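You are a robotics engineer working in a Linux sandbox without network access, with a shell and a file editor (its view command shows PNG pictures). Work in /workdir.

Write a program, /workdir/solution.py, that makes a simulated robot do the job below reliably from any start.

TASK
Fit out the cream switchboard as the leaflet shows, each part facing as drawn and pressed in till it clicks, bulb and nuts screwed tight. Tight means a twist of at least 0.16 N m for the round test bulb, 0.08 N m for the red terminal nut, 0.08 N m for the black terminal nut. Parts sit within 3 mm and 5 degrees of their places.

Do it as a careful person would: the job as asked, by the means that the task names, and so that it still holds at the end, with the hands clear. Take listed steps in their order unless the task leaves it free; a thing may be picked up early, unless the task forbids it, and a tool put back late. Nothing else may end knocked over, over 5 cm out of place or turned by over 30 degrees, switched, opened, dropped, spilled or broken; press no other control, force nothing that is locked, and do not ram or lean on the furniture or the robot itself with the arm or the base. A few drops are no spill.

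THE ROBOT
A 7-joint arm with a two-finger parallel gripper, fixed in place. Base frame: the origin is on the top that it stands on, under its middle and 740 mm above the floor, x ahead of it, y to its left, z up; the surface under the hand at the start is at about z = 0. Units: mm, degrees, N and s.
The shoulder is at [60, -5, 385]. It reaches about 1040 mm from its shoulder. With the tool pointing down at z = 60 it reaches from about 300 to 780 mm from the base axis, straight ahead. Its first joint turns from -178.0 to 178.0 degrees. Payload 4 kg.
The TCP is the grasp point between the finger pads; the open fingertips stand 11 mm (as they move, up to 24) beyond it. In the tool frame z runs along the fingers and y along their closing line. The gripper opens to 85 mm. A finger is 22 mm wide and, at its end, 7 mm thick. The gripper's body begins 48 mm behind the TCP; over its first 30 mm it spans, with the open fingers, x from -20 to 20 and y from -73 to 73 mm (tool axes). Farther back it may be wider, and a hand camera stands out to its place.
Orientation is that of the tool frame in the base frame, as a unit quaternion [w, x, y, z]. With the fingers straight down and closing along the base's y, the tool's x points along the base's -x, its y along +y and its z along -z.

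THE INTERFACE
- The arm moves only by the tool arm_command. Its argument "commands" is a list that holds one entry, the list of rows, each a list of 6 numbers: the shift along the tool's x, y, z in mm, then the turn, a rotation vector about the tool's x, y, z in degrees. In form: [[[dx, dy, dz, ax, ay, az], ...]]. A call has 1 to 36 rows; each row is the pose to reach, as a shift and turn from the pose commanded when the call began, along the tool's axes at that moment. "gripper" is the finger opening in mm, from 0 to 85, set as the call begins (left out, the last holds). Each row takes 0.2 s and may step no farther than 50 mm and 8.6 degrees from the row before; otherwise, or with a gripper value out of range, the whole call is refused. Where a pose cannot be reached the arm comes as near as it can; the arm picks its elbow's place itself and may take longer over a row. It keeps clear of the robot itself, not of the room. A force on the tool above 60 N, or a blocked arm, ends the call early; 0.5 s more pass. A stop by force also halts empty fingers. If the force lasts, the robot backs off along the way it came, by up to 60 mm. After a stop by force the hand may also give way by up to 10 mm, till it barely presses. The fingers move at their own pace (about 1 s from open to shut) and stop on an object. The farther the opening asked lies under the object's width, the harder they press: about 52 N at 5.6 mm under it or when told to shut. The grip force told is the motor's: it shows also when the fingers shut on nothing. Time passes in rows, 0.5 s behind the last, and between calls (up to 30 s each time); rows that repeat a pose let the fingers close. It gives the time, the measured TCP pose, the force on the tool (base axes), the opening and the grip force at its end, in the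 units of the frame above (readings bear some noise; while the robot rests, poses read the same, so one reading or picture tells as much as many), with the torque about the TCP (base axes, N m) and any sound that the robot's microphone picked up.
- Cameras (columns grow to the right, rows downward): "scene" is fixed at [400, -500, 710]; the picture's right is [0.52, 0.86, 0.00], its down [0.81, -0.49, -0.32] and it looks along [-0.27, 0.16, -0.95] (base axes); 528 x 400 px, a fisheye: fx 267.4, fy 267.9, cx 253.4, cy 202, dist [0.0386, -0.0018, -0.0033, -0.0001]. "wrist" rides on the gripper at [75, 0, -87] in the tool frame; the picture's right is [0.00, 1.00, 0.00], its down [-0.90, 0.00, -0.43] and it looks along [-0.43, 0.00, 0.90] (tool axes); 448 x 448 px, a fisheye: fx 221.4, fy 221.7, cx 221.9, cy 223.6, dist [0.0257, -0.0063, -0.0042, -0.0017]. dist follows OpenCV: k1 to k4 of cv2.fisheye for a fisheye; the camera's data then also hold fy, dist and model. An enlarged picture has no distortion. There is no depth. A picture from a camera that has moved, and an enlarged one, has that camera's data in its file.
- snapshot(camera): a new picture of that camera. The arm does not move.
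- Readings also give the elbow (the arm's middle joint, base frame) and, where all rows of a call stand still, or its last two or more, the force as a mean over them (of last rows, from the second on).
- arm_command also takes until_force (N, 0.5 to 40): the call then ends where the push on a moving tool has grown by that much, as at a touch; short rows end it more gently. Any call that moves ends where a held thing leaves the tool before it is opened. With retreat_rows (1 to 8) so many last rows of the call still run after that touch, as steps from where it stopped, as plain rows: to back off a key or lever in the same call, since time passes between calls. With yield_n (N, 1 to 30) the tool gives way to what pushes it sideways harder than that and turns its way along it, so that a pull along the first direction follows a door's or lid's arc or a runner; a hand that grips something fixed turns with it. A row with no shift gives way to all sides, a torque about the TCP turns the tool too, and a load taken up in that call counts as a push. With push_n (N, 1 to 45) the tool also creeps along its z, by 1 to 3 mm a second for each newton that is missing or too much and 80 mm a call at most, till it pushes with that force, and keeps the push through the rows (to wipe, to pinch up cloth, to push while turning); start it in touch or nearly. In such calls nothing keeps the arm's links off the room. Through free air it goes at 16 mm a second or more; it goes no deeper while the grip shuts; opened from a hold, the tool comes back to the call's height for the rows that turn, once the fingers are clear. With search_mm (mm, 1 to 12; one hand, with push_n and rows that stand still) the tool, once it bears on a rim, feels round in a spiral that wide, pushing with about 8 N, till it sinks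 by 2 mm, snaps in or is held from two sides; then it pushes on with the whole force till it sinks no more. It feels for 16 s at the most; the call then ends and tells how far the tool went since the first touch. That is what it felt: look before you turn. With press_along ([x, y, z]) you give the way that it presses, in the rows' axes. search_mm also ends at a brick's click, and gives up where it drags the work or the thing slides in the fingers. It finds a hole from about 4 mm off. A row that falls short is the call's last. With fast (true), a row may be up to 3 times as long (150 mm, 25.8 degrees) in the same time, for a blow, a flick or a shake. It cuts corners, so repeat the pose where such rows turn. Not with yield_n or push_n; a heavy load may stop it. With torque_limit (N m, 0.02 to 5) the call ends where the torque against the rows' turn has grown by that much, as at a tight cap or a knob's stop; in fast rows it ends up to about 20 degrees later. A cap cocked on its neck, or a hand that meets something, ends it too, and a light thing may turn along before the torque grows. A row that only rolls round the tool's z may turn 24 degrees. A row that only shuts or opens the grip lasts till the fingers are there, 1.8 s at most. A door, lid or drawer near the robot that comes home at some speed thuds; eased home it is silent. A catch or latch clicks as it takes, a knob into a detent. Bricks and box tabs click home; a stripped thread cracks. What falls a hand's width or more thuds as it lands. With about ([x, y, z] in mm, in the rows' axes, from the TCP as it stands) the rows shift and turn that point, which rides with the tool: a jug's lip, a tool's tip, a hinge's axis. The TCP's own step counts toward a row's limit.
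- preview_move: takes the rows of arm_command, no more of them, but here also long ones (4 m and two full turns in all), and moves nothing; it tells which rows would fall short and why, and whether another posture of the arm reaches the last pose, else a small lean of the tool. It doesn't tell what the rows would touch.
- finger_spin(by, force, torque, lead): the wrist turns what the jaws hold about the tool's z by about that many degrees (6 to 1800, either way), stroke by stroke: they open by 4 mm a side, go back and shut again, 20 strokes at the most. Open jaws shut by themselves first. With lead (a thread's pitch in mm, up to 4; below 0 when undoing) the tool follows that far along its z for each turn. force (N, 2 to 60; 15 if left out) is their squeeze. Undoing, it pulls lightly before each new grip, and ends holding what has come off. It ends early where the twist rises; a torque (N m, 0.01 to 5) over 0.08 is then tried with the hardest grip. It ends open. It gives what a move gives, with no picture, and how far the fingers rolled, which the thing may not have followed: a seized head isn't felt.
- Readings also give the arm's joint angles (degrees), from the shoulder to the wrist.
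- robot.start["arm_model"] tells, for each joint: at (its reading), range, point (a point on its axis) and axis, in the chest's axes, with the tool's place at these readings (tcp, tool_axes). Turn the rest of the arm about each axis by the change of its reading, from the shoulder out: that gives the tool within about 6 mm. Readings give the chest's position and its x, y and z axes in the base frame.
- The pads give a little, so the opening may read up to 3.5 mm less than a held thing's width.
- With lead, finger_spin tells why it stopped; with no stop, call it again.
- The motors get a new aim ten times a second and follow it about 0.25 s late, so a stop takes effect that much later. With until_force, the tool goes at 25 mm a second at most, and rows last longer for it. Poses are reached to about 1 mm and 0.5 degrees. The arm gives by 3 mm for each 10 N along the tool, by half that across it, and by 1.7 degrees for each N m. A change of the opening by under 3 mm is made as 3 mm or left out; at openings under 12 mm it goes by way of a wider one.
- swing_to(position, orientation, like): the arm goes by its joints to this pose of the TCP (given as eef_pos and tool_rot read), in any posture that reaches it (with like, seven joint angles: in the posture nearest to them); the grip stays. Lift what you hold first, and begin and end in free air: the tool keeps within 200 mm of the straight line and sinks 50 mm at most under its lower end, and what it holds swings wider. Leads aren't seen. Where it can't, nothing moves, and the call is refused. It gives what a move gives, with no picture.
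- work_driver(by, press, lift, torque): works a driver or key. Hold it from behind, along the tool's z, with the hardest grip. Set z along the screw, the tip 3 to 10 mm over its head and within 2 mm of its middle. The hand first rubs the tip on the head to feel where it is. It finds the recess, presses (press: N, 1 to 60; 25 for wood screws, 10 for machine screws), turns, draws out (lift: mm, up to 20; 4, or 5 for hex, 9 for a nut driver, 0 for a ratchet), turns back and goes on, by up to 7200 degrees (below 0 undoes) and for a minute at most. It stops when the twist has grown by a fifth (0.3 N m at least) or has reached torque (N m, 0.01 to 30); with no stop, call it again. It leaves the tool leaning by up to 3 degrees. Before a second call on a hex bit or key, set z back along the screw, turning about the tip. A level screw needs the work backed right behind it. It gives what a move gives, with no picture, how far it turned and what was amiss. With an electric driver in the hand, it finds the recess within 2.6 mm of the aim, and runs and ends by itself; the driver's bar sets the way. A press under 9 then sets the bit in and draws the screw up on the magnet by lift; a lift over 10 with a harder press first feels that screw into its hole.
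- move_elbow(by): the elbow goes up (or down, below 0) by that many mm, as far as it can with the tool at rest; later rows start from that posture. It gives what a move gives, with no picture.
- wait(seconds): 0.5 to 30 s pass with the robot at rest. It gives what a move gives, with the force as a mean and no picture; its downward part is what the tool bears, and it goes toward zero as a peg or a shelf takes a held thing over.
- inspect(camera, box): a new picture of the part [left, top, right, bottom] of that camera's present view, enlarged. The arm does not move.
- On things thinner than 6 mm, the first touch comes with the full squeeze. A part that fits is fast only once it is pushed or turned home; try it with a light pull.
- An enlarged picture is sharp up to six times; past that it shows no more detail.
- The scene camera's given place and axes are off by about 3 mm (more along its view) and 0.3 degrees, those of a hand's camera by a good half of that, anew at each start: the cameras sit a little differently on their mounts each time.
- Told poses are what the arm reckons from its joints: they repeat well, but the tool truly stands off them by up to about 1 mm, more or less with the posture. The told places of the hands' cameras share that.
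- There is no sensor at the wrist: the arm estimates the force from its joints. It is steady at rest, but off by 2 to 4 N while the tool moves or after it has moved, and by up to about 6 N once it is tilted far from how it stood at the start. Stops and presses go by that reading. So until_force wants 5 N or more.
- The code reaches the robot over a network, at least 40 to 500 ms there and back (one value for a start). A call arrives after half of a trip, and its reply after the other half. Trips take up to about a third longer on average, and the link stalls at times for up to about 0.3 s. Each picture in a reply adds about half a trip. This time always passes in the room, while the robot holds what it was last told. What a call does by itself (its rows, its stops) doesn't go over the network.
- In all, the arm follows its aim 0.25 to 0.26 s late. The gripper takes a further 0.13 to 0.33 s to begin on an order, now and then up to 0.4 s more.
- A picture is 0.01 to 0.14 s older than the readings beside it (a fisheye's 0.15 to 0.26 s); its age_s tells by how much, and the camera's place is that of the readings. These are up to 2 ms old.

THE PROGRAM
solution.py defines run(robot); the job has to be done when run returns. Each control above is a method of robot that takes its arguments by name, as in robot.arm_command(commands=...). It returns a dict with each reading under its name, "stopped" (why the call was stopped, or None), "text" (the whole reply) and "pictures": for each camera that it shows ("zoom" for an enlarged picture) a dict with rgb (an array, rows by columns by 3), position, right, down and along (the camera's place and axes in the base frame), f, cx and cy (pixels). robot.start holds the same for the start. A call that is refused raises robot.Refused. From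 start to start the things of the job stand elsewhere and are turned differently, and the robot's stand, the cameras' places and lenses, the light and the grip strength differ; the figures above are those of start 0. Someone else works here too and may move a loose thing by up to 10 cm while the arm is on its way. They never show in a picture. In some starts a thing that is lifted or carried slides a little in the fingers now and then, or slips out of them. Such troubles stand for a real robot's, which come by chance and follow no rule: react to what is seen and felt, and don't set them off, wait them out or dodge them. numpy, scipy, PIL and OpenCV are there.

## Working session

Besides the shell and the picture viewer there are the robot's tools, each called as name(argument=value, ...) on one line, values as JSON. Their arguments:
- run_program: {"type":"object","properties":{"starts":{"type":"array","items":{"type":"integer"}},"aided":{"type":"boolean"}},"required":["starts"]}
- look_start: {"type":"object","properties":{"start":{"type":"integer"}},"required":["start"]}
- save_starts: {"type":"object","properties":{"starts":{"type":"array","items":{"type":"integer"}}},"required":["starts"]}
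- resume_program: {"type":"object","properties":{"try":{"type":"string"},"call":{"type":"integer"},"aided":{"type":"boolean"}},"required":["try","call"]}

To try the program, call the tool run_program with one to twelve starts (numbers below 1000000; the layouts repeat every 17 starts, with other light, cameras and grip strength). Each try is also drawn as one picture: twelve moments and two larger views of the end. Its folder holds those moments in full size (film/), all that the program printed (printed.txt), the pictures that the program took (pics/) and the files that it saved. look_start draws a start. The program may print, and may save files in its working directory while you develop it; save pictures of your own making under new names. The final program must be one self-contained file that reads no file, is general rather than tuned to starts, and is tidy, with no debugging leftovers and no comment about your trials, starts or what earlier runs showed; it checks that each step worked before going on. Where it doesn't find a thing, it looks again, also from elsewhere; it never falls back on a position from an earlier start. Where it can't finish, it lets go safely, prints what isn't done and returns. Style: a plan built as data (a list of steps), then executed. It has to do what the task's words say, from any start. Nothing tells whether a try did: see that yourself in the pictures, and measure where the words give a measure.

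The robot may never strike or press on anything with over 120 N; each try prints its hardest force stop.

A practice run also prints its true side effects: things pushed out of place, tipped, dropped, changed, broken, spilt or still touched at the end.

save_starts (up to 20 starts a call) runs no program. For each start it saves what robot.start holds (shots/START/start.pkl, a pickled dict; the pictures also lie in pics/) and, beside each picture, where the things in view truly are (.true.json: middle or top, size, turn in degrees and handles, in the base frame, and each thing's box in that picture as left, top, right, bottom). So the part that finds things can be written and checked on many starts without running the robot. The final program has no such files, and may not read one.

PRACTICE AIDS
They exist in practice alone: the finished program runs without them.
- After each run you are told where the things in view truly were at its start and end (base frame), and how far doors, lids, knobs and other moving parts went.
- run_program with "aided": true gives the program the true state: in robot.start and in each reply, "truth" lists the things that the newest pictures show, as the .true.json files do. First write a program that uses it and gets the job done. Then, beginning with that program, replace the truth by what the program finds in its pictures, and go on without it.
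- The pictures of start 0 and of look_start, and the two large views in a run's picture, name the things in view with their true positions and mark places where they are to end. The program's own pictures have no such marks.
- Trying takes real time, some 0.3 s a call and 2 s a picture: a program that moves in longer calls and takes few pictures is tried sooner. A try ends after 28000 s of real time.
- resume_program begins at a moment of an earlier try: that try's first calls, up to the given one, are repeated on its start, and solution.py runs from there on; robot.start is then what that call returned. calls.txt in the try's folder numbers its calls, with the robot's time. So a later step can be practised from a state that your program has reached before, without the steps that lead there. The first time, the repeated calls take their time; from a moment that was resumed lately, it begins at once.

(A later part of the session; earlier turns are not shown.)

```bash
cd /workdir && cat src/a_geom.py src/b_models.py
```

```text
"""Fit out the cream switchboard as its leaflet shows.

The parts are known as sets of convex solids.  They are found and measured by fitting these models to enlarged
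pictures of the hand camera; grasps and arm paths are planned against what was seen.  Units: mm, degrees, N, s.
Board frame and part frames: x to the right and y to the far side as on the leaflet, z up, origin in the seating face.
"""
import functools
import itertools
from dataclasses import dataclass, replace
from operator import attrgetter

import cv2
import numpy as np
from scipy.spatial import ConvexHull
from scipy.spatial.transform import Rotation

# ---------------------------------------------------------------------------------------------------------------------
# Poses, solids and cameras
# ---------------------------------------------------------------------------------------------------------------------

X, Y, Z = np.eye(3)


def unit(v):
    return v / np.maximum(np.linalg.norm(v, axis=-1, keepdims=True), 1e-12)


def shift(x=0.0, y=0.0, z=0.0):
    pose = np.eye(4)
    pose[:3, 3] = x, y, z
    return pose


def turn(axis, degrees=1.0):
    pose = np.eye(4)
    pose[:3, :3] = Rotation.from_rotvec(np.asarray(axis, float) * degrees, degrees=True).as_matrix()
    return pose


def frame(x, y, z, origin):
    pose = np.eye(4)
    pose[:3] = np.column_stack([x, y, z, origin])
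    return pose


def inverse(pose):
    back = np.swapaxes(pose, -1, -2).copy()
    back[..., 3, :3] = 0
    back[..., :3, 3] = -np.einsum("...ji,...j->...i", pose[..., :3, :3], pose[..., :3, 3])
    return back


def apply(pose, points):
    """The points under one pose or under a stack of poses."""
    points = np.asarray(points, float)
    origin = pose[..., :3, 3]
    return points @ np.swapaxes(pose[..., :3, :3], -1, -2) + (origin[..., None, :] if points.ndim > 1 else origin)


def rotvec(pose):
    return Rotation.from_matrix(pose[:3, :3]).as_rotvec(degrees=True)


def heading(pose):
    return np.degrees(np.arctan2(pose[1, 0], pose[0, 0]))


def angle(a, b):
    return np.degrees(np.arccos(np.clip(unit(a) @ unit(b), -1, 1)))


def moved(pose, twist, pivot):
    """The pose shifted by twist[:3] and turned by twist[3:] about the pivot."""
    return shift(*(pivot + twist[:3])) @ turn(twist[3:]) @ shift(*-pivot) @ pose


class Solid:
    """The convex hull of some points, grown by a bevel radius."""

    def __init__(self, paint, points, bevel=0.0):
        self.paint, self.points, self.bevel = paint, np.asarray(points, float), bevel
        planes = ConvexHull(self.points).equations
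        self.planes = planes[np.unique(planes.round(4), axis=0, return_index=True)[1]] - [0, 0, 0, bevel]
        self.low, self.high = self.points.min(0) - bevel, self.points.max(0) + bevel
        self.thickness = (self.high - self.low).min()

    def placed(self, pose):
        return Solid(self.paint, apply(pose, self.points), self.bevel)

    def entry(self, eye, rays):
        """For each ray from the eye: the multiple of it at which it enters (inf if never)."""
        entry = np.full(len(rays), np.inf)
        middle = (self.low + self.high) / 2 - eye
        near = middle @ middle - (unit(rays) @ middle) ** 2 < np.sum((self.high - self.low) ** 2) / 4
        slope = rays[near] @ self.planes[:, :3].T
        reach = -(self.planes[:, :3] @ eye + self.planes[:, 3]) / np.where(np.abs(slope) < 1e-12, 1e-12, slope)
        enter = np.where(slope < 0, reach, 0).max(1)
        leave = np.where(slope >= 0, reach, np.inf).min(1)
        entry[near] = np.where(enter < leave, enter, np.inf)
        return entry


def block(paint, width, length, z0, z1, bevel=0.0, at=(0, 0)):
    half = np.array([width, length, z1 - z0]) / 2 - bevel
    corners = np.array(list(itertools.product((-1, 1), repeat=3))) * half
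    return Solid(paint, corners + [*at, (z0 + z1) / 2], bevel)


def lathe(paint, profile, at=(0, 0), sides=24):
    """A round solid from (diameter, height) pairs."""
    around = np.linspace(0, 2 * np.pi, sides, endpoint=False)
    grow = 1 / (1 + np.cos(np.pi / sides))
    return Solid(paint, [[at[0] + grow * d * np.cos(a), at[1] + grow * d * np.sin(a), z] for d, z in profile for a in around])


def rod(paint, diameter, z0, z1, at=(0, 0)):
    return lathe(paint, [(diameter, z0), (diameter, z1)], at)


def cast(solids, eye, rays, skipped=-1):
    """For each ray: where it first meets a solid but its skipped one (as a multiple of it), and which (-1 for none)."""
    entries = np.array([solid.entry(eye, rays) for solid in solids] + [np.full(len(rays), np.inf)])
    entries[skipped, np.arange(len(rays))] = np.inf
    first = entries.min(0)
    return first, np.where(np.isfinite(first), entries.argmin(0), -1)


class View:
    """An enlarged picture: a pinhole camera whose pose has the axes right, down and along."""

    def __init__(self, picture, pose):
        self.pose, self.f, self.centre = pose, picture["f"], np.array([picture["cx"], picture["cy"]])
        self.rgb = np.asarray(picture["rgb"], np.float32)
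        self.smooth = cv2.GaussianBlur(self.rgb, (0, 0), 0.8)
        self.size = np.array(self.rgb.shape[1::-1])

    @property
    def eye(self):
        return self.pose[:3, 3]

    def project(self, points):
        local = (points - self.eye) @ self.pose[:3, :3]
        return self.centre + self.f * local[..., :2] / np.maximum(local[..., 2:], 1e-3)

    def rays(self, pixels):
        flat = (pixels - self.centre) / self.f
        return np.concatenate([flat, np.ones_like(flat[..., :1])], -1) @ self.pose[:3, :3].T

    def shows(self, pixels, margin=2):
        return np.all((pixels >= margin) & (pixels <= self.size - 1 - margin), -1)

    def scale(self, point):
        """Pixels per mm at the point."""
        return self.f / max((point - self.eye) @ self.pose[:3, 2], 1.0)


def sample(image, pixels):
    """Bilinear values of the image at an array of (column, row) pairs."""
    flat = pixels.reshape(-1, 2).astype(np.float32)
    padded = np.zeros((-(-max(len(flat), 1) // 1024) * 1024, 2), np.float32)
    padded[:len(flat)] = flat
    values = cv2.remap(image, padded.reshape(-1, 1024, 2), None, cv2.INTER_LINEAR, borderMode=cv2.BORDER_REPLICATE)
    return values.reshape((-1,) + image.shape[2:])[:len(flat)].reshape(pixels.shape[:-1] + image.shape[2:])


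# ---------------------------------------------------------------------------------------------------------------------
# The things of the job
# ---------------------------------------------------------------------------------------------------------------------

def peg(paint, width, length, depth=14.0):
    """The chamfered body under a part's plate."""
    levels = ((0, 0), (0, 2 - depth), (1.3, -depth))
    return Solid(paint, [[sx * (width / 2 - inset), sy * (length / 2 - inset), z]
                         for inset, z in levels for sx in (-1, 1) for sy in (-1, 1)])


def screws(z, places):
    return [lathe("steel", [(4.4, z), (2.5, z + 0.6)], at, 12) for at in places]


def cap(diameter, middle, top, lowest=0.0):
    """The profile of an ellipsoid from the latitude `lowest` up."""
    latitudes = np.radians(np.linspace(lowest, 84, 8))
    return list(zip(diameter * np.cos(latitudes), middle + (top - middle) * np.sin(latitudes)))


def rocker(paint, width, length, mark, mark_width):
    tilted = shift(z=15.6) @ turn(X, 7)
    return [block(paint, width, length, -7, 0, 1.2).placed(tilted),
            block(mark, mark_width, 6, 0, 0.1, at=(0, 8.4)).placed(tilted)]


def module(paint, width):
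    """Plate, body and screws of a part of the front row."""
    return [block(paint, width, 54, 0, 11, 2), peg("grey", width - 6, 44), *screws(11, [(0, -21.8), (0, 21.8)])]


def socket(paint):
    holes = [rod("hole", d, 16, 16.05, at) for d, at in zip((7.8, 5.8, 5.8), PINS)]
    return [block(paint, 50, 50, 0, 16), peg("grey", 42, 42), *holes, *screws(16, [(-19, 12), (19, 12)])]


def terminal(paint):
    return [block(paint, 20, 20, 0, 10, 2), peg("grey", 14, 14), rod("brass", 5.4, 10, 22)]


def nut(paint):
    return [lathe(paint, [(18.3, 3.9), (18.3, 18.3)], sides=12).placed(turn(Z, 15)), rod(paint, 16.5, 18.3, 19.6),
            rod("brass", 14.8, 0, 3.9), rod("hole", 5, -0.05, 0)]


@dataclass
class Grip:
    """Two opposite faces for the pads: `axes` has the closing line as y; `patch` samples the faces, as (x, z)."""
    axes: np.ndarray
    width: float
    patch: np.ndarray
    cost: float = 0.0


def lattice(low, high, pitch):
    lines = [np.linspace(a, b, int(np.ceil((b - a) / pitch)) + 1) for a, b in zip(low, high)]
    return np.stack(np.meshgrid(*lines, indexing="ij"), -1).reshape(-1, len(lines))


def flat_grips(plate):
    width, length, height = plate.high - plate.low
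    inset = plate.bevel
    return [Grip(turn(Z, spin), across, lattice((inset - along / 2, inset), (along / 2 - inset, height - inset), 1.0))
            for spin, across, along in ((0, length, width), (90, width, length))]


def round_grips(diameter, z0, z1, spins=(0,)):
    return [Grip(turn(Z, spin), diameter, lattice((-1, z0), (1, z1), 1.0)) for spin in spins]


def end_grip(low, high):
    """From top to bottom; it serves to take a part that lies on its side out of a tight corner."""
    return Grip(shift(z=(low + high) / 2) @ turn(X, 90), high - low, lattice((-3, -3), (3, 3), 1.0), 2.5)


@dataclass(eq=False)
class Kind:
    """A sort of thing.

    It looks the same after a turn by 360 / `folds` degrees and meets the mouth of its seat `entry` mm above home.
    Fingertips `press_gap` apart bear on firm places of its top.  One with a `pitch` screws on, up to `torque`.
    """
    name: str
    solids: list
    folds: int = 1
    grips: list = None
    entry: float = 14.0
    press_gap: float = 0.0
    pitch: float = 0.0
    torque: float = 0.0
    lean: float = 0.0
    rests: list = None

    def __post_init__(self):
        self.spins = np.array([turn(Z, 360 * k / self.folds) for k in range(self.folds)])
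        self.corners = np.concatenate([(solid.points + solid.bevel * way) for solid in self.solids
                                       for way in (np.vstack([np.eye(3), -np.eye(3)]) if solid.bevel else [0])])
        self.middle = (self.corners.min(0) + self.corners.max(0)) / 2
        self.radius = np.linalg.norm(self.corners - self.middle, axis=1).max()
        ends = [] if self.lean else [end_grip(self.corners[:, 2].min(), self.corners[:, 2].max())]
        self.grips = (self.grips or flat_grips(self.solids[0])) + ends
        ups = []
        for way in [Z, -Z] + [apply(turn(np.cross(side, Z), self.lean), side) for side in (X, -X, Y, -Y)]:
            if all(np.abs(apply(self.spins, way) - up).max(1).min() > 0.01 for up in ups):
                ups.append(way)
        self.rests = self.rests or [self.resting(up) for up in ups]

    def tumbles(self):
        """Its poses on a level top for all ways up, about 20 degrees apart."""
        counts = {tilt: int(18 / self.folds * np.sin(np.radians(tilt))) + 1 for tilt in range(0, 181, 20)}
        return [self.resting(apply(turn(Z, 360 / self.folds * k / count) @ turn(Y, tilt), Z))
                for tilt, count in counts.items() for k in range(count)]

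    def resting(self, up):
        """Its pose on a level top, with the direction `up` upward and its middle over the origin."""
        side = unit(np.cross(up, Z)) if abs(up[2]) < 0.999 else X
        rest = inverse(frame(side, np.cross(up, side), up, self.middle))
        return shift(z=-apply(rest, self.corners)[:, 2].min()) @ rest


PINS = ((0, 12.5), (-9.5, -9.5), (9.5, -9.5))
ROUND = 12

REGULATOR = Kind("fan regulator", [block("silver", 50, 50, 0, 12, 2), peg("grey", 42, 42), rod("steel", 6, 12, 23),
                                   block("blue", 26, 5, 12, 12.1, at=(0, -20))], press_gap=24)
BLACK_SOCKET = Kind("black socket", socket("black"), press_gap=30)
WHITE_SOCKET = Kind("white socket", socket("white"), press_gap=30)
HOLDER = Kind("bulb holder", [block("brown", 50, 50, 0, 9, 2), peg("grey", 42, 42), rod("hole", 29, 29.5, 29.55),
                              lathe("brown", [(38, 9), (38, 28.5), (36, 29.5)]),
                              *screws(9, itertools.product((-19, 19), repeat=2))], 4, press_gap=25)
BLACK_TERMINAL = Kind("black terminal", terminal("black"), 4, press_gap=9)
RED_TERMINAL = Kind("red terminal", terminal("red"), 4, press_gap=9)
PIANO = Kind("piano switch", module("white", 23) + rocker("white", 14.6, 28.3, "red", 11), press_gap=35)
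PILOT = Kind("pilot lamp", module("black", 23) + [lathe("orange", [(14, 11)] + cap(14, 12.5, 19))], 2, press_gap=24)
FUSE_BASE = Kind("fuse base", [block("white", 30, 58, 0, 14), peg("white", 24, 44), block("shade", 15.2, 37.2, 14, 14.05),
                               *screws(14, [(0, -24.4), (0, 24.4)])], 2, press_gap=38)
MAIN = Kind("main switch", module("black", 36) + rocker("red", 28, 30.5, "white", 24), press_gap=37)
NIGHT_LAMP = Kind("night lamp", [block("white", 40, 44, 0, 18, 4), lathe("green", [(31.5, 18)] + cap(32.3, 22.8, 36)),
                                 block("black", 18, 3.2, 18, 18.5, at=(0, -18.4)),
                                 *[lathe("brass", [(d, 0), (d, -13), (d - 2, -14)], at, 12) for d, at in zip((7, 4.6, 4.6), PINS)]])
BULB = Kind("test bulb", [lathe("white", [(26.2, 3.6)] + cap(45.2, 30.5, 53.2, -24)), rod("white", 26.2, 0, 3.6),
                          lathe("steel", [(26, 0), (26, -15.4), (17.2, -18.8)])],
            ROUND, round_grips(45, 28.5, 32.5), entry=16.5, pitch=3.6, torque=0.35, lean=12)
BLACK_NUT = Kind("black nut", nut("black"), ROUND, round_grips(18, 5, 17.5), entry=12, pitch=1.0, torque=0.2)
RED_NUT = Kind("red nut", nut("red"), ROUND, round_grips(18, 5, 17.5), entry=12, pitch=1.0, torque=0.2)
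KNOB = Kind("regulator knob", [lathe("blue", [(23.6, 0), (24.8, 15.3), (21.7, 17.7)]), rod("hole", 6.5, -0.05, 0),
                               block("white", 1.8, 9, 17.7, 17.8, at=(0, 6))],
            grips=round_grips(23.8, 1, 15.5, range(0, 180, 36)), entry=11)
CARRIER = Kind("fuse carrier", [block("white", 20, 46, 0, 17, 3), peg("brass", 14, 36, 10), block("blue", 10, 22, 17, 17.1)],
               2, entry=10, press_gap=16)


@dataclass(eq=False)
class Step:
    """One part of the leaflet: where its seat is on the board, and the size of its cut-out if it goes into one."""
    kind: Kind
    x: float
    y: float
    z: float = 0.0
    cutout: tuple = None


# The leaflet's pictures 2, 3 and 4 in turn.  The tall bulb of picture 4 comes last, so that the hand can turn the nuts.
PLAN = [
    [Step(REGULATOR, 122, 40, cutout=(43.2, 43.2)),
     Step(BLACK_SOCKET, 58, 40, cutout=(43.2, 43.2)),
     Step(WHITE_SOCKET, -6, 40, cutout=(43.2, 43.2)),
     Step(HOLDER, -72, 40, cutout=(43.2, 43.2)),
     Step(BLACK_TERMINAL, -135, 16, cutout=(15.2, 15.2)),
     Step(RED_TERMINAL, -135, 66, cutout=(15.2, 15.2))],
    [Step(PIANO, 127, -54, cutout=(18.2, 45.2)),
     Step(PIANO, 89, -54, cutout=(18.2, 45.2)),
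     Step(PIANO, 51, -54, cutout=(18.2, 45.2)),
     Step(PIANO, 13, -54, cutout=(18.2, 45.2)),
     Step(PILOT, -27, -54, cutout=(18.2, 45.2)),
     Step(FUSE_BASE, -71, -54, cutout=(25.2, 45.2)),
     Step(MAIN, -122, -54, cutout=(31.2, 45.2))],
    [Step(KNOB, 122, 40, 12),
     Step(CARRIER, -71, -54, 14),
     Step(NIGHT_LAMP, -6, 40, 16),
     Step(BLACK_NUT, -135, 16, 10),
     Step(RED_NUT, -135, 66, 10)],
    [Step(BULB, -72, 40, 31.8)],
]
STEPS = [step for stage in PLAN for step in stage]
KINDS = list(dict.fromkeys(step.kind for step in STEPS))

BOARD_TOP = 45.0
RACK_TOP = 22.5
BULB_POCKET = shift(-75, 0, RACK_TOP + 4.7)
BOARD = Kind("switchboard", [block("cream", 320, 190, 0, BOARD_TOP), block("steel", 366, 22, 0, 5),
                             *[block("hole", *step.cutout, BOARD_TOP, BOARD_TOP + 0.05, at=(step.x, step.y))
                               for step in STEPS if step.cutout]], rests=[np.eye(4)])
RACK = Kind("rack", [block("wood", 220, 55, 0, RACK_TOP), rod("hole", 27.5, RACK_TOP, RACK_TOP + 0.05, (-75, 0)),
                     *[block("hole", width, length, RACK_TOP, RACK_TOP + 0.05, at=(x, 0))
                       for x, width, length in ((-20, 15.2, 15.2), (25, 15.2, 15.2), (80, 27.2, 28))]], rests=[np.eye(4)])
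LEAFLET = Kind("leaflet", [block("white", 420, 302, -2, 0, at=(0, 151)).placed(shift(z=4) @ turn(X, 60.3))], rests=[np.eye(4)])
LEAFLET_STAND = [Solid("stand", [[x, y, z] for x in (-212, 212) for y, z in ((-2, 0), (-2, 4), (148, 268), (158, 268), (200, 0))])]
ROBOT = [block("robot", 206, 350, 72, 101, at=(18, 45)), rod("robot", 218, 0, 73), rod("robot", 104, 0, 430, (60, 0)),
         rod("robot", 90, 72, 125, (-52, 170)), rod("robot", 46, 72, 900, (-52, 170)), rod("robot", 116, 680, 900, (-15, 155))]
TABLE = [block("table", 4000, 4000, -100, 0)]
WALLS = [block("wall", 4000, 400, -100, 2000, at=(0, 660)), *[block("wall", 400, 4000, -100, 2000, at=(x, 0)) for x in (-940, 1000)]]


@dataclass(eq=False)
class Thing:
    """Solids at a pose; `doubt` is by how much it may stand out beyond them, `merit` how surely it was recognised."""
    solids: list
    pose: np.ndarray
    doubt: float = 0.0
    kind: Kind = None
    merit: float = 0.0

    def __post_init__(self):
        low, high = np.min([s.low for s in self.solids], 0), np.max([s.high for s in self.solids], 0)
        self.centre, self.half = (low + high) / 2, (high - low) / 2

    @property
    def middle(self):
        return self.pose[:3, :3] @ self.centre + self.pose[:3, 3]

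    @property
    def corners(self):
        return apply(self.pose, self.kind.corners)

    def bulk(self):
        return [solid for solid in self.solids if solid.thickness > 1]

    def bounds(self):
        middle, half = self.middle, np.abs(self.pose[:3, :3]) @ self.half + self.doubt
        return middle - half, middle + half


def finger_tip(gap):
    """How far the fingertips stand beyond the TCP."""
    return np.sqrt(57.5 ** 2 - (gap / 2 - 5.7) ** 2) - 33


def prism(half_width, outline):
    return Solid("hand", [[x, y, z] for x in (-half_width, half_width) for y, z in outline])


def finger_solids(gap):
    """Pad, claw, inner link and outer links of both fingers, in the tool frame."""
    y, z = gap / 2, finger_tip(gap)
    knee = apply(turn(Z, 0.54 * (85 - gap) - 6.8), 31.7 * X)[:2] + (30.6, -83.5)
    finger = [prism(11, [(y, z), (y + 7, z), (y + 7, z - 38), (y, z - 38)]),
              prism(7.5, [(y + 7, z - 6), (y + 11.5, z - 6), (y + 13.8, z - 12), (y + 14.5, z - 42), (y + 7, z - 42)]),
              prism(14.5, [(y + 1, z - 38), (y + 13, z - 38), (y + 30, z - 45), (y + 31, z - 55), (y + 1, z - 50)]),
              prism(19, [(y + 1, z - 59), (y + 13, z - 55), (20, -82), (7, -80)]),
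              prism(14.5, [(y + 20, z - 50), (y + 31, z - 48), knee + (7, 1), knee + (2, -7), (30, -90)])]
    return finger + [solid.placed(turn(Z, 180)) for solid in finger]


PALM = [prism(12, [(-21, -47), (21, -47), (-42, -82), (42, -82), (-42, -101), (42, -101)]),
        rod("hand", 78, -215, -100), rod("hand", 100, -355, -215), block("hand", 28, 40, -121, -83, at=(-44, 0))]
CAMERA_MOUNT = [block("hand", 27, 27, -26, 1).placed(shift(75, 0, -87) @ turn(Y, -25.5)),
                block("hand", 40, 12, -127, -103, at=(55, 0)), block("hand", 55, 92, -174, -134, at=(62, 0))]
```

```bash
cd /workdir && cat src/c_vision.py
```

```text
# ---------------------------------------------------------------------------------------------------------------------
# Seeing
# ---------------------------------------------------------------------------------------------------------------------

# Paints against the table's: log brightness and its spread, log(red / green), log(blue / yellow), spread of these.
PAINTS = {
    "table": (-0.12, 0.3, 0.0, 0.0, 0.025), "cream": (0.58, 0.3, 0.15, -0.3, 0.04), "wood": (0.28, 0.35, 0.32, -0.57, 0.06),
    "white": (0.7, 0.25, 0.12, -0.17, 0.04), "silver": (0.53, 0.2, 0.09, -0.1, 0.03), "shade": (0.3, 0.3, 0.12, -0.16, 0.04),
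    "grey": (-0.1, 0.3, 0.13, -0.17, 0.035), "black": (-0.4, 0.42, 0.1, -0.1, 0.035), "hole": (-1.4, 0.6, 0.16, -0.24, 0.12),
    "steel": (0.25, 0.5, 0.09, -0.12, 0.06), "brown": (-0.45, 0.4, 0.33, -0.33, 0.06), "brass": (-0.1, 0.55, 0.36, -0.95, 0.09),
    "red": (-0.15, 0.4, 0.95, -0.58, 0.08), "orange": (-0.1, 0.4, 0.68, -1.2, 0.09), "blue": (0.03, 0.3, -0.27, 0.58, 0.07),
    "green": (-0.2, 0.4, -0.6, -0.3, 0.1),
}
CHANNEL = {paint: k for k, paint in enumerate(PAINTS)}
TINTS = np.array([[1 / 3, 1 / 3, 1 / 3], [1, -1, 0], [-0.5, -0.5, 1]])
EDGE_CONTRAST = 6.0
EDGE_WORTH = 6.0
ON_TOP = (10, 10, 0.01, 0.01, 0.01, 20)
AS_SEEN = (4, 4, 0.3, 1, 1, 8)
ASKEW = (6, 6, 3, 12, 12, 12)


def trace(things, eye, rays):
    """For each ray from the eye: the multiple of it at which it meets a thing (inf if never), and the paint there."""
    first, paints = np.full(len(rays), np.inf), np.full(len(rays), "", "U8")
    ways = unit(rays)
    for thing in things:
        low, high = thing.bounds()
        middle = (low + high) / 2 - eye
        near = np.flatnonzero(middle @ middle - (ways @ middle) ** 2 < np.sum((high - low) ** 2) / 4)
        if len(near):
            depth, which = cast(thing.solids, apply(inverse(thing.pose), eye), rays[near] @ thing.pose[:3, :3])
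            nearer = depth < first[near]
            first[near[nearer]] = depth[nearer]
            paints[near[nearer]] = np.array([solid.paint for solid in thing.solids])[which[nearer]]
    return first, paints


def outline(thing, view, others=(), spacing=5.0):
    """Points on the visible outlines of a thing's solids, with their pixels and the outward normals in the picture."""
    eye = apply(inverse(thing.pose), view.eye)
    points, outward, normals, owners = [], [], [], []
    for k, solid in enumerate(thing.solids):
        pixels = view.project(apply(thing.pose, solid.points))
        ring = cv2.convexHull(pixels.astype(np.float32), returnPoints=False)[:, 0]
        sides = pixels[np.roll(ring, -1)] - pixels[ring]
        lengths = np.minimum(np.linalg.norm(sides, axis=1), 3000) + 1e-6
        at = np.arange(spacing / 2, lengths.sum(), spacing)
        side = np.minimum(np.searchsorted(np.cumsum(lengths), at), len(ring) - 1)
        share = 1 - (np.cumsum(lengths)[side] - at) / lengths[side]
        a, b = solid.points[ring[side]], solid.points[np.roll(ring, -1)[side]]
        out = unit(np.cross(b - a, a - eye))
        out *= np.sign(np.sum(out * (a - solid.points.mean(0)), 1))[:, None]
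        points.append(a + share[:, None] * (b - a) + solid.bevel * out)
        outward.append(out)
        normals.append(unit(sides[side][:, ::-1] * (1, -1)))
        owners.append(np.full(len(at), k))
    keep = view.shows(view.project(apply(thing.pose, np.concatenate(points))), 6)
    points, outward, normals, owners = (np.concatenate(rows)[keep] for rows in (points, outward, normals, owners))
    depth, behind = cast(thing.solids, eye, points + 0.3 * outward - eye, owners)
    paints = np.array([solid.paint for solid in thing.solids] + [""])
    keep = ((depth - 1) * np.linalg.norm(points - eye, axis=1) > -1.0) & (paints[behind] != paints[owners])
    points = apply(thing.pose, points)
    for side in (-1.5, 1.5):
        beside = points + side * outward @ thing.pose[:3, :3].T - view.eye
        keep &= (trace(others, view.eye, beside)[0] - 1) * np.linalg.norm(beside, axis=1) > -3
    return points[keep], view.project(points[keep]), normals[keep]


def nearest_edges(view, pixels, normals, reach):
    """For each pixel: how far along its normal the likeliest edge lies (px), and how clear that edge is (0 to 1)."""
    steps = np.arange(-reach - 1.5, reach + 1.6, 0.5)
    along = normals[:, ::-1] * (1, -1)
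    profile = np.mean([sample(view.smooth, (pixels + k * along)[:, None] + steps[:, None] * normals[:, None])
                       for k in (-2, 0, 2)], 0)
    slope, steps = np.linalg.norm(profile[:, 4:] - profile[:, :-4], axis=2), steps[2:-2]
    before, middle, after = slope[:, :-2], slope[:, 1:-1], slope[:, 2:]
    clearness = np.where((middle >= before) & (middle > after), middle ** 2 / (middle ** 2 + EDGE_CONTRAST ** 2), 0)
    best = np.argmax(clearness * middle ** 0.5 * np.exp(-1.4 * (steps[1:-1] / reach) ** 2), 1)
    pick = np.arange(len(pixels)), best
    vertex = 0.25 * (before - after)[pick] / np.minimum((before - 2 * middle + after)[pick], -1e-6)
    return steps[1:-1][best] + np.clip(vertex, -0.5, 0.5), clearness[pick]


def edge_equations(thing, view, others, reach, pivot):
    """Weighted linear equations for a twist of the thing about the pivot, and one of the camera in its own axes."""
    points, pixels, normals = outline(thing, view, others)
    reach = np.clip(reach * view.scale(pivot), 2.5, 30)
    offsets, clearness = nearest_edges(view, pixels, normals, reach)
    local = apply(inverse(view.pose), points)
    pull = np.column_stack([normals, -np.sum(normals * local[:, :2], 1) / local[:, 2]]) * view.f / local[:, 2:]
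    push = pull @ view.pose[:3, :3].T
    rows = np.hstack([push, np.radians(np.cross(points - pivot, push)), -pull, -np.radians(np.cross(local, pull))])
    return rows, offsets, clearness, np.full(len(rows), reach / 3)


def solve(equations, doubts, prior):
    """The robust solution of stacked edge equations for unknowns that are expected at `prior`, give or take `doubts`."""
    rows, offsets, clearness, spread = (np.concatenate(parts) for parts in zip(*equations))
    answer = np.zeros(len(doubts))
    for narrowing in (2, 1.4, 1, 0.7, 0.7, 0.7):
        weights = clearness / (1 + ((offsets - rows @ answer) / (narrowing * spread)) ** 2) ** 2 / (3 * spread) ** 2
        answer = np.linalg.solve(rows.T * weights @ rows + np.diag(doubts ** -2.0), rows.T @ (weights * offsets) + prior / doubts ** 2)
    return answer


def refine(thing, sights, doubts, axes=np.eye(4), reaches=(3, 1.5, 0.8)):
    """The thing moved so that its outlines lie on the edges in the sights (views, each with what may hide it).

    `doubts` are those of its shift and turn along the given axes; `reaches` are how far (mm) edges are sought.
    """
    pivot = thing.middle
    basis = np.kron(np.eye(2), axes[:3, :3])
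    start, twist = thing.pose, np.zeros(6)
    for reach in reaches:
        equations = [edge_equations(thing, view, others, reach, pivot + basis[:3, :3] @ twist[:3]) for view, others in sights]
        twist += solve([(rows[:, :6] @ basis, *rest) for rows, *rest in equations], np.asarray(doubts, float), -twist)
        thing = replace(thing, pose=moved(start, basis @ twist, pivot))
    return thing


def likeness(colours, paint):
    """The log likelihood of colours for a paint; sheen and shade move a colour mostly toward grey or away from it."""
    light, light_spread, *tint, spread = PAINTS[paint]
    strength = np.array(tint) - PAINTS["black"][2:4]
    long_spread = spread + 0.25 * np.linalg.norm(strength) * (paint != "table")
    way = unit(strength + 1e-6)
    lighter, off = (colours[..., 0] - light) / light_spread, colours[..., 1:] - tint
    square = (np.maximum(lighter, -lighter / 2) ** 2
              + (off @ way / long_spread) ** 2 + (off @ (-way[1], way[0]) / spread) ** 2)
    return -3.5 * np.log1p(square / 4) - 0.5 * np.log(light_spread * long_spread * spread)


class Patch:
    """A square of a plane as a view shows it: for each cell the odds of each paint against the bare top behind it.

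    The cells of the things that are `expected` in it do not count for the colour of the table.
    """

    def __init__(self, view, others, plane, half, cell, expected=()):
        self.view, self.others, self.centre, self.cell = view, others, plane[:3, 3], cell
        steps = cell * np.arange(-round(half / cell), round(half / cell) + 1)
        self.points = apply(plane, np.stack([*np.meshgrid(steps, steps, indexing="ij"), np.zeros((len(steps),) * 2)], -1))
        self.rays = self.points.reshape(-1, 3) - view.eye
        pixels = view.project(self.points)
        depth, behind = (layer.reshape(pixels.shape[:2]) for layer in trace(others, view.eye, self.rays))
        self.ground = view.eye + np.minimum(depth, 100)[..., None] * (self.points - view.eye)
        ahead = (1 - depth) * np.linalg.norm(self.points - view.eye, axis=-1)
        bounds = {paint: (BOARD_TOP, 35) for paint in PAINTS if paint != "hole"} | {"table": (0, 2.5), "wood": (RACK_TOP, 2.5)}
        tops = {paint: (behind == paint) & (self.ground[..., 2] > height - 1) & (ahead < most)
                for paint, (height, most) in bounds.items()}
        self.open = view.shows(pixels) & np.any(list(tops.values()), 0)
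        self.open = cv2.erode(self.open.astype(np.uint8), np.ones((int(2 / cell) * 2 + 1,) * 2)) > 0
        self.rgb = sample(cv2.GaussianBlur(view.rgb, (0, 0), max(0.4 * cell * view.scale(self.centre), 1.0)), pixels)
        colours = np.log(self.rgb + 6) @ TINTS.T
        own = sum(tops[paint][..., None] * np.array(PAINTS[paint])[[0, 2, 3]] for paint in ("cream", "wood"))
        clear = np.isinf(trace(expected, view.eye, self.rays)[0]).reshape(self.open.shape)
        colours -= self.table_colour(colours - own, self.open & clear & np.isin(behind, ("table", "cream", "wood")))
        likes = np.array([likeness(colours, paint) for paint in PAINTS])
        bare = sum(top * likes[CHANNEL[paint]] for paint, top in tops.items())
        self.odds = np.tanh((likes - np.maximum(bare, likes.max(0) - 4.5)) / 3) * self.open

    def table_colour(self, colours, usable):
        """The colour of the table in each cell's light; but for things that are plainly blue, it is the bluest in sight."""
        blueness = colours[..., 2] - colours[..., 1]
        plain = usable & (blueness < 0.72)
        if plain.sum() < 20:
            return np.array([4.5, -0.11, 0.1])
        plain &= blueness > np.percentile(blueness[plain], 85) - 0.12
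        usual = np.median(colours[plain], 0)
        alike = usable * np.exp(-0.5 * np.sum(((colours - usual) / (0.5, 0.045, 0.06)) ** 2, -1))
        sums = cv2.GaussianBlur(np.dstack([alike[..., None] * (colours - usual), alike]), (0, 0), 20 / self.cell)
        return usual + sums[..., :3] / (sums[..., 3:] + 0.03) * (0.5, 1, 1)

    def layers(self):
        """What a cell is worth to a stencil: one layer for each paint, then one for each of four edge directions."""
        slopes = np.stack([cv2.Sobel(self.rgb, cv2.CV_32F, 1 - k, k) / 4 for k in (1, 0)], -1)
        edges = []
        for turned in np.radians([0, 45, 90, 135]):
            across, along = (np.sum((slopes @ (np.cos(a), np.sin(a))) ** 2, -1) for a in (turned, turned + np.pi / 2))
            clear = across / (across + 2 * along + (1.5 * EDGE_CONTRAST) ** 2)
            edges.append((0.5 * clear + 0.5 * cv2.dilate(clear, np.ones((3, 3))) - 0.4) * self.open)
        return np.concatenate([self.odds * self.cell, np.array(edges) * EDGE_WORTH]).astype(np.float32)

    def slide(self, stencil, pose, reach):
        """On a level patch: the best score of the stencil within `reach` of the pose, and the shift that gives it."""
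        points = apply(pose, stencil.points)
        rise = (points[:, 2:] - self.centre[2]) / (self.view.eye[2] - points[:, 2:])
        span = round(reach / self.cell)
        cells = np.round((points + (points - self.view.eye) * rise - self.centre)[:, :2] / self.cell).astype(int)
        layers = np.concatenate([stencil.paints, len(PAINTS) + np.round((stencil.normals + heading(pose)) / 45).astype(int) % 4])
        windows = np.lib.stride_tricks.sliding_window_view(self.layers, (2 * span + 1,) * 2, axis=(1, 2))
        scores = windows[(layers, *np.clip(cells + len(self.points) // 2 - span, 0, windows.shape[1] - 1).T)].sum(0)
        way = np.subtract(np.divmod(scores.argmax(), 2 * span + 1), span) * self.cell / (1 + rise.mean())
        return scores.max() * self.cell, shift(*way)


class Stencil:
    """A thing as a view sees it along some rays: points with their paints, then outline points with their normals."""

    def __init__(self, thing, view, rays, spacing):
        depth, paints = trace([thing], view.eye, rays)
        hit = np.isfinite(depth)
        rim, pixels, normals = outline(thing, view, spacing=spacing * view.scale(thing.pose[:3, 3]))
        flat = view.rays(pixels + normals * 0.1)
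        flat = flat / flat[:, 2:] - (rim - view.eye) / (rim - view.eye)[:, 2:]
        self.points = np.concatenate([view.eye + depth[hit, None] * rays[hit], rim])
        self.paints = np.array([CHANNEL[paint] for paint in paints[hit]], int)
        self.normals = np.degrees(np.arctan2(flat[:, 1], flat[:, 0]))


@functools.lru_cache(None)
def stencils(kind, cell, askew):
    """A kind's rests or its tumbles, each with its stencil as seen from straight above."""
    above = View({"f": 4000.0, "cx": 300.0, "cy": 300.0, "rgb": np.zeros((601, 601, 3))}, shift(z=4000) @ turn(X, 180))
    steps = cell * (np.ceil(kind.radius / cell) + 0.5)
    rays = np.insert(lattice((-steps, -steps), (steps, steps), cell + 1e-6), 2, 0, axis=1) - above.eye
    return [(rest, Stencil(Thing(kind.solids, rest), above, rays, cell)) for rest in (kind.tumbles if askew else kind.rests)]


def search(patch, kinds, reach, count, askew=False):
    """The likeliest things of these kinds that rest on a level patch within `reach` of its middle."""
    found = []
    for kind in kinds:
        for rest, stencil in stencils(kind, patch.cell, askew):
            period = 360 / (kind.folds if abs(rest[2, 2]) > 0.999 else 1)
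            yaws = np.linspace(0, period, int(period / min(np.degrees(2.5 * patch.cell / kind.radius), 15)), endpoint=False)
            poses = [shift(*patch.centre) @ turn(Z, yaw) for yaw in yaws]
            span = min(reach, 0.75 * kind.radius + 3) if kind in KINDS else reach
            scores, shifts = zip(*[patch.slide(stencil, pose, span) for pose in poses])
            peaks = np.flatnonzero((scores >= np.roll(scores, 1)) & (scores >= np.roll(scores, -1)))
            found += [(scores[k], Thing(kind.solids, shifts[k] @ poses[k] @ rest, kind=kind))
                      for k in sorted(peaks, key=lambda k: -scores[k])[:4]]
    ranked = [thing for _, thing in sorted(found, key=lambda pair: -pair[0])]
    roomy = (thing for thing in ranked if askew or clearance(balls(thing.corners, 0), patch.others) > -3 * patch.cell)
    return list(itertools.islice(roomy, count)) or ranked[:count]


def edge_support(thing, view, others):
    """The length of the thing's visible outlines (mm), and the share of it on which the picture has an edge."""
    scale = view.scale(thing.pose[:3, 3])
    _, pixels, normals = outline(thing, view, others, 3.0)
    slack = max(0.6 * scale, 1.2)
    offsets, clearness = nearest_edges(view, pixels, normals, 2 * slack)
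    return 3.0 * len(pixels) / scale, np.sum(clearness / (1 + (offsets / slack) ** 4)) / max(len(pixels), 1)


@dataclass(eq=False)
class Match:
    """How well a thing explains a patch, in all and on average by its paints and its edges.

    `shown` is the share of it that is in sight, `spill` the share of its surroundings that is not bare.
    """
    thing: Thing
    total: float
    paint: float
    edges: float
    shown: float
    spill: float

    @property
    def good(self):
        return self.thing.merit > 0.8 and self.edges > (0.5 if self.shown > 0.45 and self.spill < 0.3 else 0.8)

    @property
    def worth(self):
        return self.total * (1 if self.good else 0.5)


def judge(patch, thing):
    depth, paints = trace([thing], patch.view.eye, patch.rays)
    hit = np.flatnonzero(np.isfinite(depth) & patch.open.ravel())
    odds = patch.odds.reshape(len(PAINTS), -1)[[CHANNEL[paint] for paint in paints[hit]], hit]
    length, support = edge_support(thing, patch.view, patch.others)
    total = odds.sum() * patch.cell ** 2 + EDGE_WORTH * length * (support - 0.45)
    paint = odds.sum() / max(len(hit), 1)
    distance = cv2.distanceTransform(np.isinf(depth).reshape(patch.open.shape).astype(np.uint8), cv2.DIST_L2, 3) * patch.cell
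    ring = patch.open & (distance > 2.5) & (distance < 6 + patch.cell)
    spill = np.sum(patch.odds.max(0)[ring] > 0.7) / max(ring.sum(), 1)
    shown = len(hit) / max(np.isfinite(depth).sum(), 1)
    return Match(replace(thing, merit=paint + support - spill), total, paint, support, shown, spill)


def settle(patch, thing):
    """The match of a thing on a level patch, once it is slid into place and laid on the edges."""
    way = patch.slide(Stencil(thing, patch.view, patch.rays, patch.cell), np.eye(4), 6 * patch.cell)[1]
    reaches = patch.cell * np.array([2, 1.3, 0.8])
    return judge(patch, refine(replace(thing, pose=way @ thing.pose), [(patch.view, patch.others)], ON_TOP, reaches=reaches))


def best_match(patch, things):
    return max((settle(patch, thing) for thing in things), key=attrgetter("worth"))


def recognise(view, others, spot, kinds):
    """The part that best explains what rests near the spot."""
    patch = Patch(view, others, shift(*spot), 70, 1.0)
    rough = [settle(patch, thing) for thing in search(Patch(view, others, shift(*spot), 76, 2.0), kinds, 26, 12)]
    fine = []
    for match in {max(rough, key=attrgetter(measure)) for measure in ("total", "worth")}:
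        first = match.thing
        patch = Patch(view, others, shift(*first.middle[:2], spot[2]), first.kind.radius + 24, 1.0, [first])
        fine.append(best_match(patch, [first] + search(patch, [first.kind], 8, 10)))
    return max(fine, key=attrgetter("worth"))


def rested(part, eye, others):
    """The part slid along the line of sight till it lies on those of the others whose place is sure."""
    way, supports = unit(part.middle - eye), [thing for thing in others if not thing.doubt]
    cloud = balls(apply(part.pose, np.concatenate([skin(solid, 8) for solid in part.bulk()])), 0)
    depth = next((depth for depth in range(20, -40, -1) if clearance(cloud + [*way * (depth + 2), 0], supports, 0) > -2.5), 0)
    return replace(part, pose=shift(*way * depth) @ part.pose)


def make_out(view, others, spot, kind):
    """The best match for a part of this kind that may lie askew near the spot."""
    patch = Patch(view, others, shift(*spot), 70, 1.0)

    def best_of(parts, reaches):
        parts = (refine(rested(part, view.eye, others), [(view, others)], ASKEW, reaches=reaches) for part in parts)
        return max((judge(patch, part) for part in parts), key=attrgetter("worth"))

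    rough = best_of(search(Patch(view, others, shift(*spot), 76, 2.0), [kind], 26, 20, True), (4, 3, 2, 1.3, 0.8))
    return best_of(look_alikes(replace(rough.thing, doubt=4.0)), (2, 1.3, 0.8))


def look_alikes(part):
    """The part as it is thought to lie, and turned about its own axis in the ways that are easily taken for that."""
    step = 15 if part.kind is KNOB and part.pose[2, 2] > 0.9 else 90
    return [replace(part, pose=part.pose @ turn(Z, yaw)) for yaw in np.arange(0, 360 / part.kind.folds, step)]


def confirm(part, view, others):
    """The best match for a part that is expected within some mm of its pose, and may have tipped."""
    toward = unit(view.eye - part.middle)
    side = unit(np.cross(toward, view.pose[:3, 1]))
    plane = frame(side, np.cross(toward, side), toward, part.middle + part.kind.radius * toward)
    patch = Patch(view, others, plane, part.kind.radius + 12, 0.6, [part])

    def best_of(things, doubts, reaches):
        return max((judge(patch, refine(thing, [(view, others)], doubts, reaches=reaches)) for thing in things),
                   key=attrgetter("total"))

    def best_near(twists, doubts):
        starts = [replace(part, pose=moved(part.pose, twist, part.middle)) for twist in twists]
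        return best_of(look_alikes(best_of(starts, doubts, (4, 2, 1, 0.6)).thing), doubts, (2, 1, 0.6))

    nudges = lattice((-4, -4, 0, 0, 0, 0), (4, 4, 0, 0, 0, 0), 4)
    match = best_near(nudges, AS_SEEN)
    if match.edges > 0.75 and part.doubt < 4:
        return match
    tipped = best_near([*nudges, *lattice((0, 0, -5, -18, -18, 0), (0, 0, 5, 18, 18, 0), 18)], ASKEW)
    return tipped if tipped.edges > match.edges + 0.08 * (part.doubt < 4) else match


def measure_in_hand(part, tool, view, others):
    """The held part laid on its edges, and the share of them found.

    It can only have slid along the pads, and it is taken to have done so only if that explains the picture clearly better.
    """
    def fit(x, z, tilt, doubt):
        start = replace(part, pose=moved(part.pose, np.kron(np.eye(2), tool[:3, :3]) @ (x, 0, z, 0, tilt, 0), part.middle))
        doubts = (doubt, 1.5, doubt, 1, 2 * doubt, 1)
        fitted = refine(start, [(view, others)], doubts, tool, (3.5, 2, 1, 0.6) if doubt > 1 else (2, 1.5, 1, 0.6))
        slid = np.linalg.norm(fitted.corners - part.corners, axis=1).mean()
        support = edge_support(fitted, view, others)[1]
        return support - 0.03 * min(slid, 3) - 0.003 * slid, support, fitted

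    found = [fit(0, 0, 0, 0.3), fit(0, 0, 0, 4)]
    if max(entry[0] for entry in found) < 0.8:
        found += [fit(*slide, 4) for slide in itertools.product((0, -5, 5), (0, -5, 5), (0, -10, 10))]
    return max(found, key=lambda entry: entry[0])[:0:-1]


def measure_in_seat(part, view, others):
    """How far a part stands above the pose at which it is home, and the share of its edges found there."""
    found = []
    for rise in np.arange(0, part.kind.entry, 3.0):
        start = replace(part, pose=shift(z=rise) @ part.pose)
        fitted = refine(start, [(view, others)], (0.4, 0.4, 3, 1, 1, 1), reaches=(1.5, 1, 0.6))
        found.append((edge_support(fitted, view, others)[1], (fitted.pose - part.pose)[2, 3]))
    return max(found)[::-1]
```

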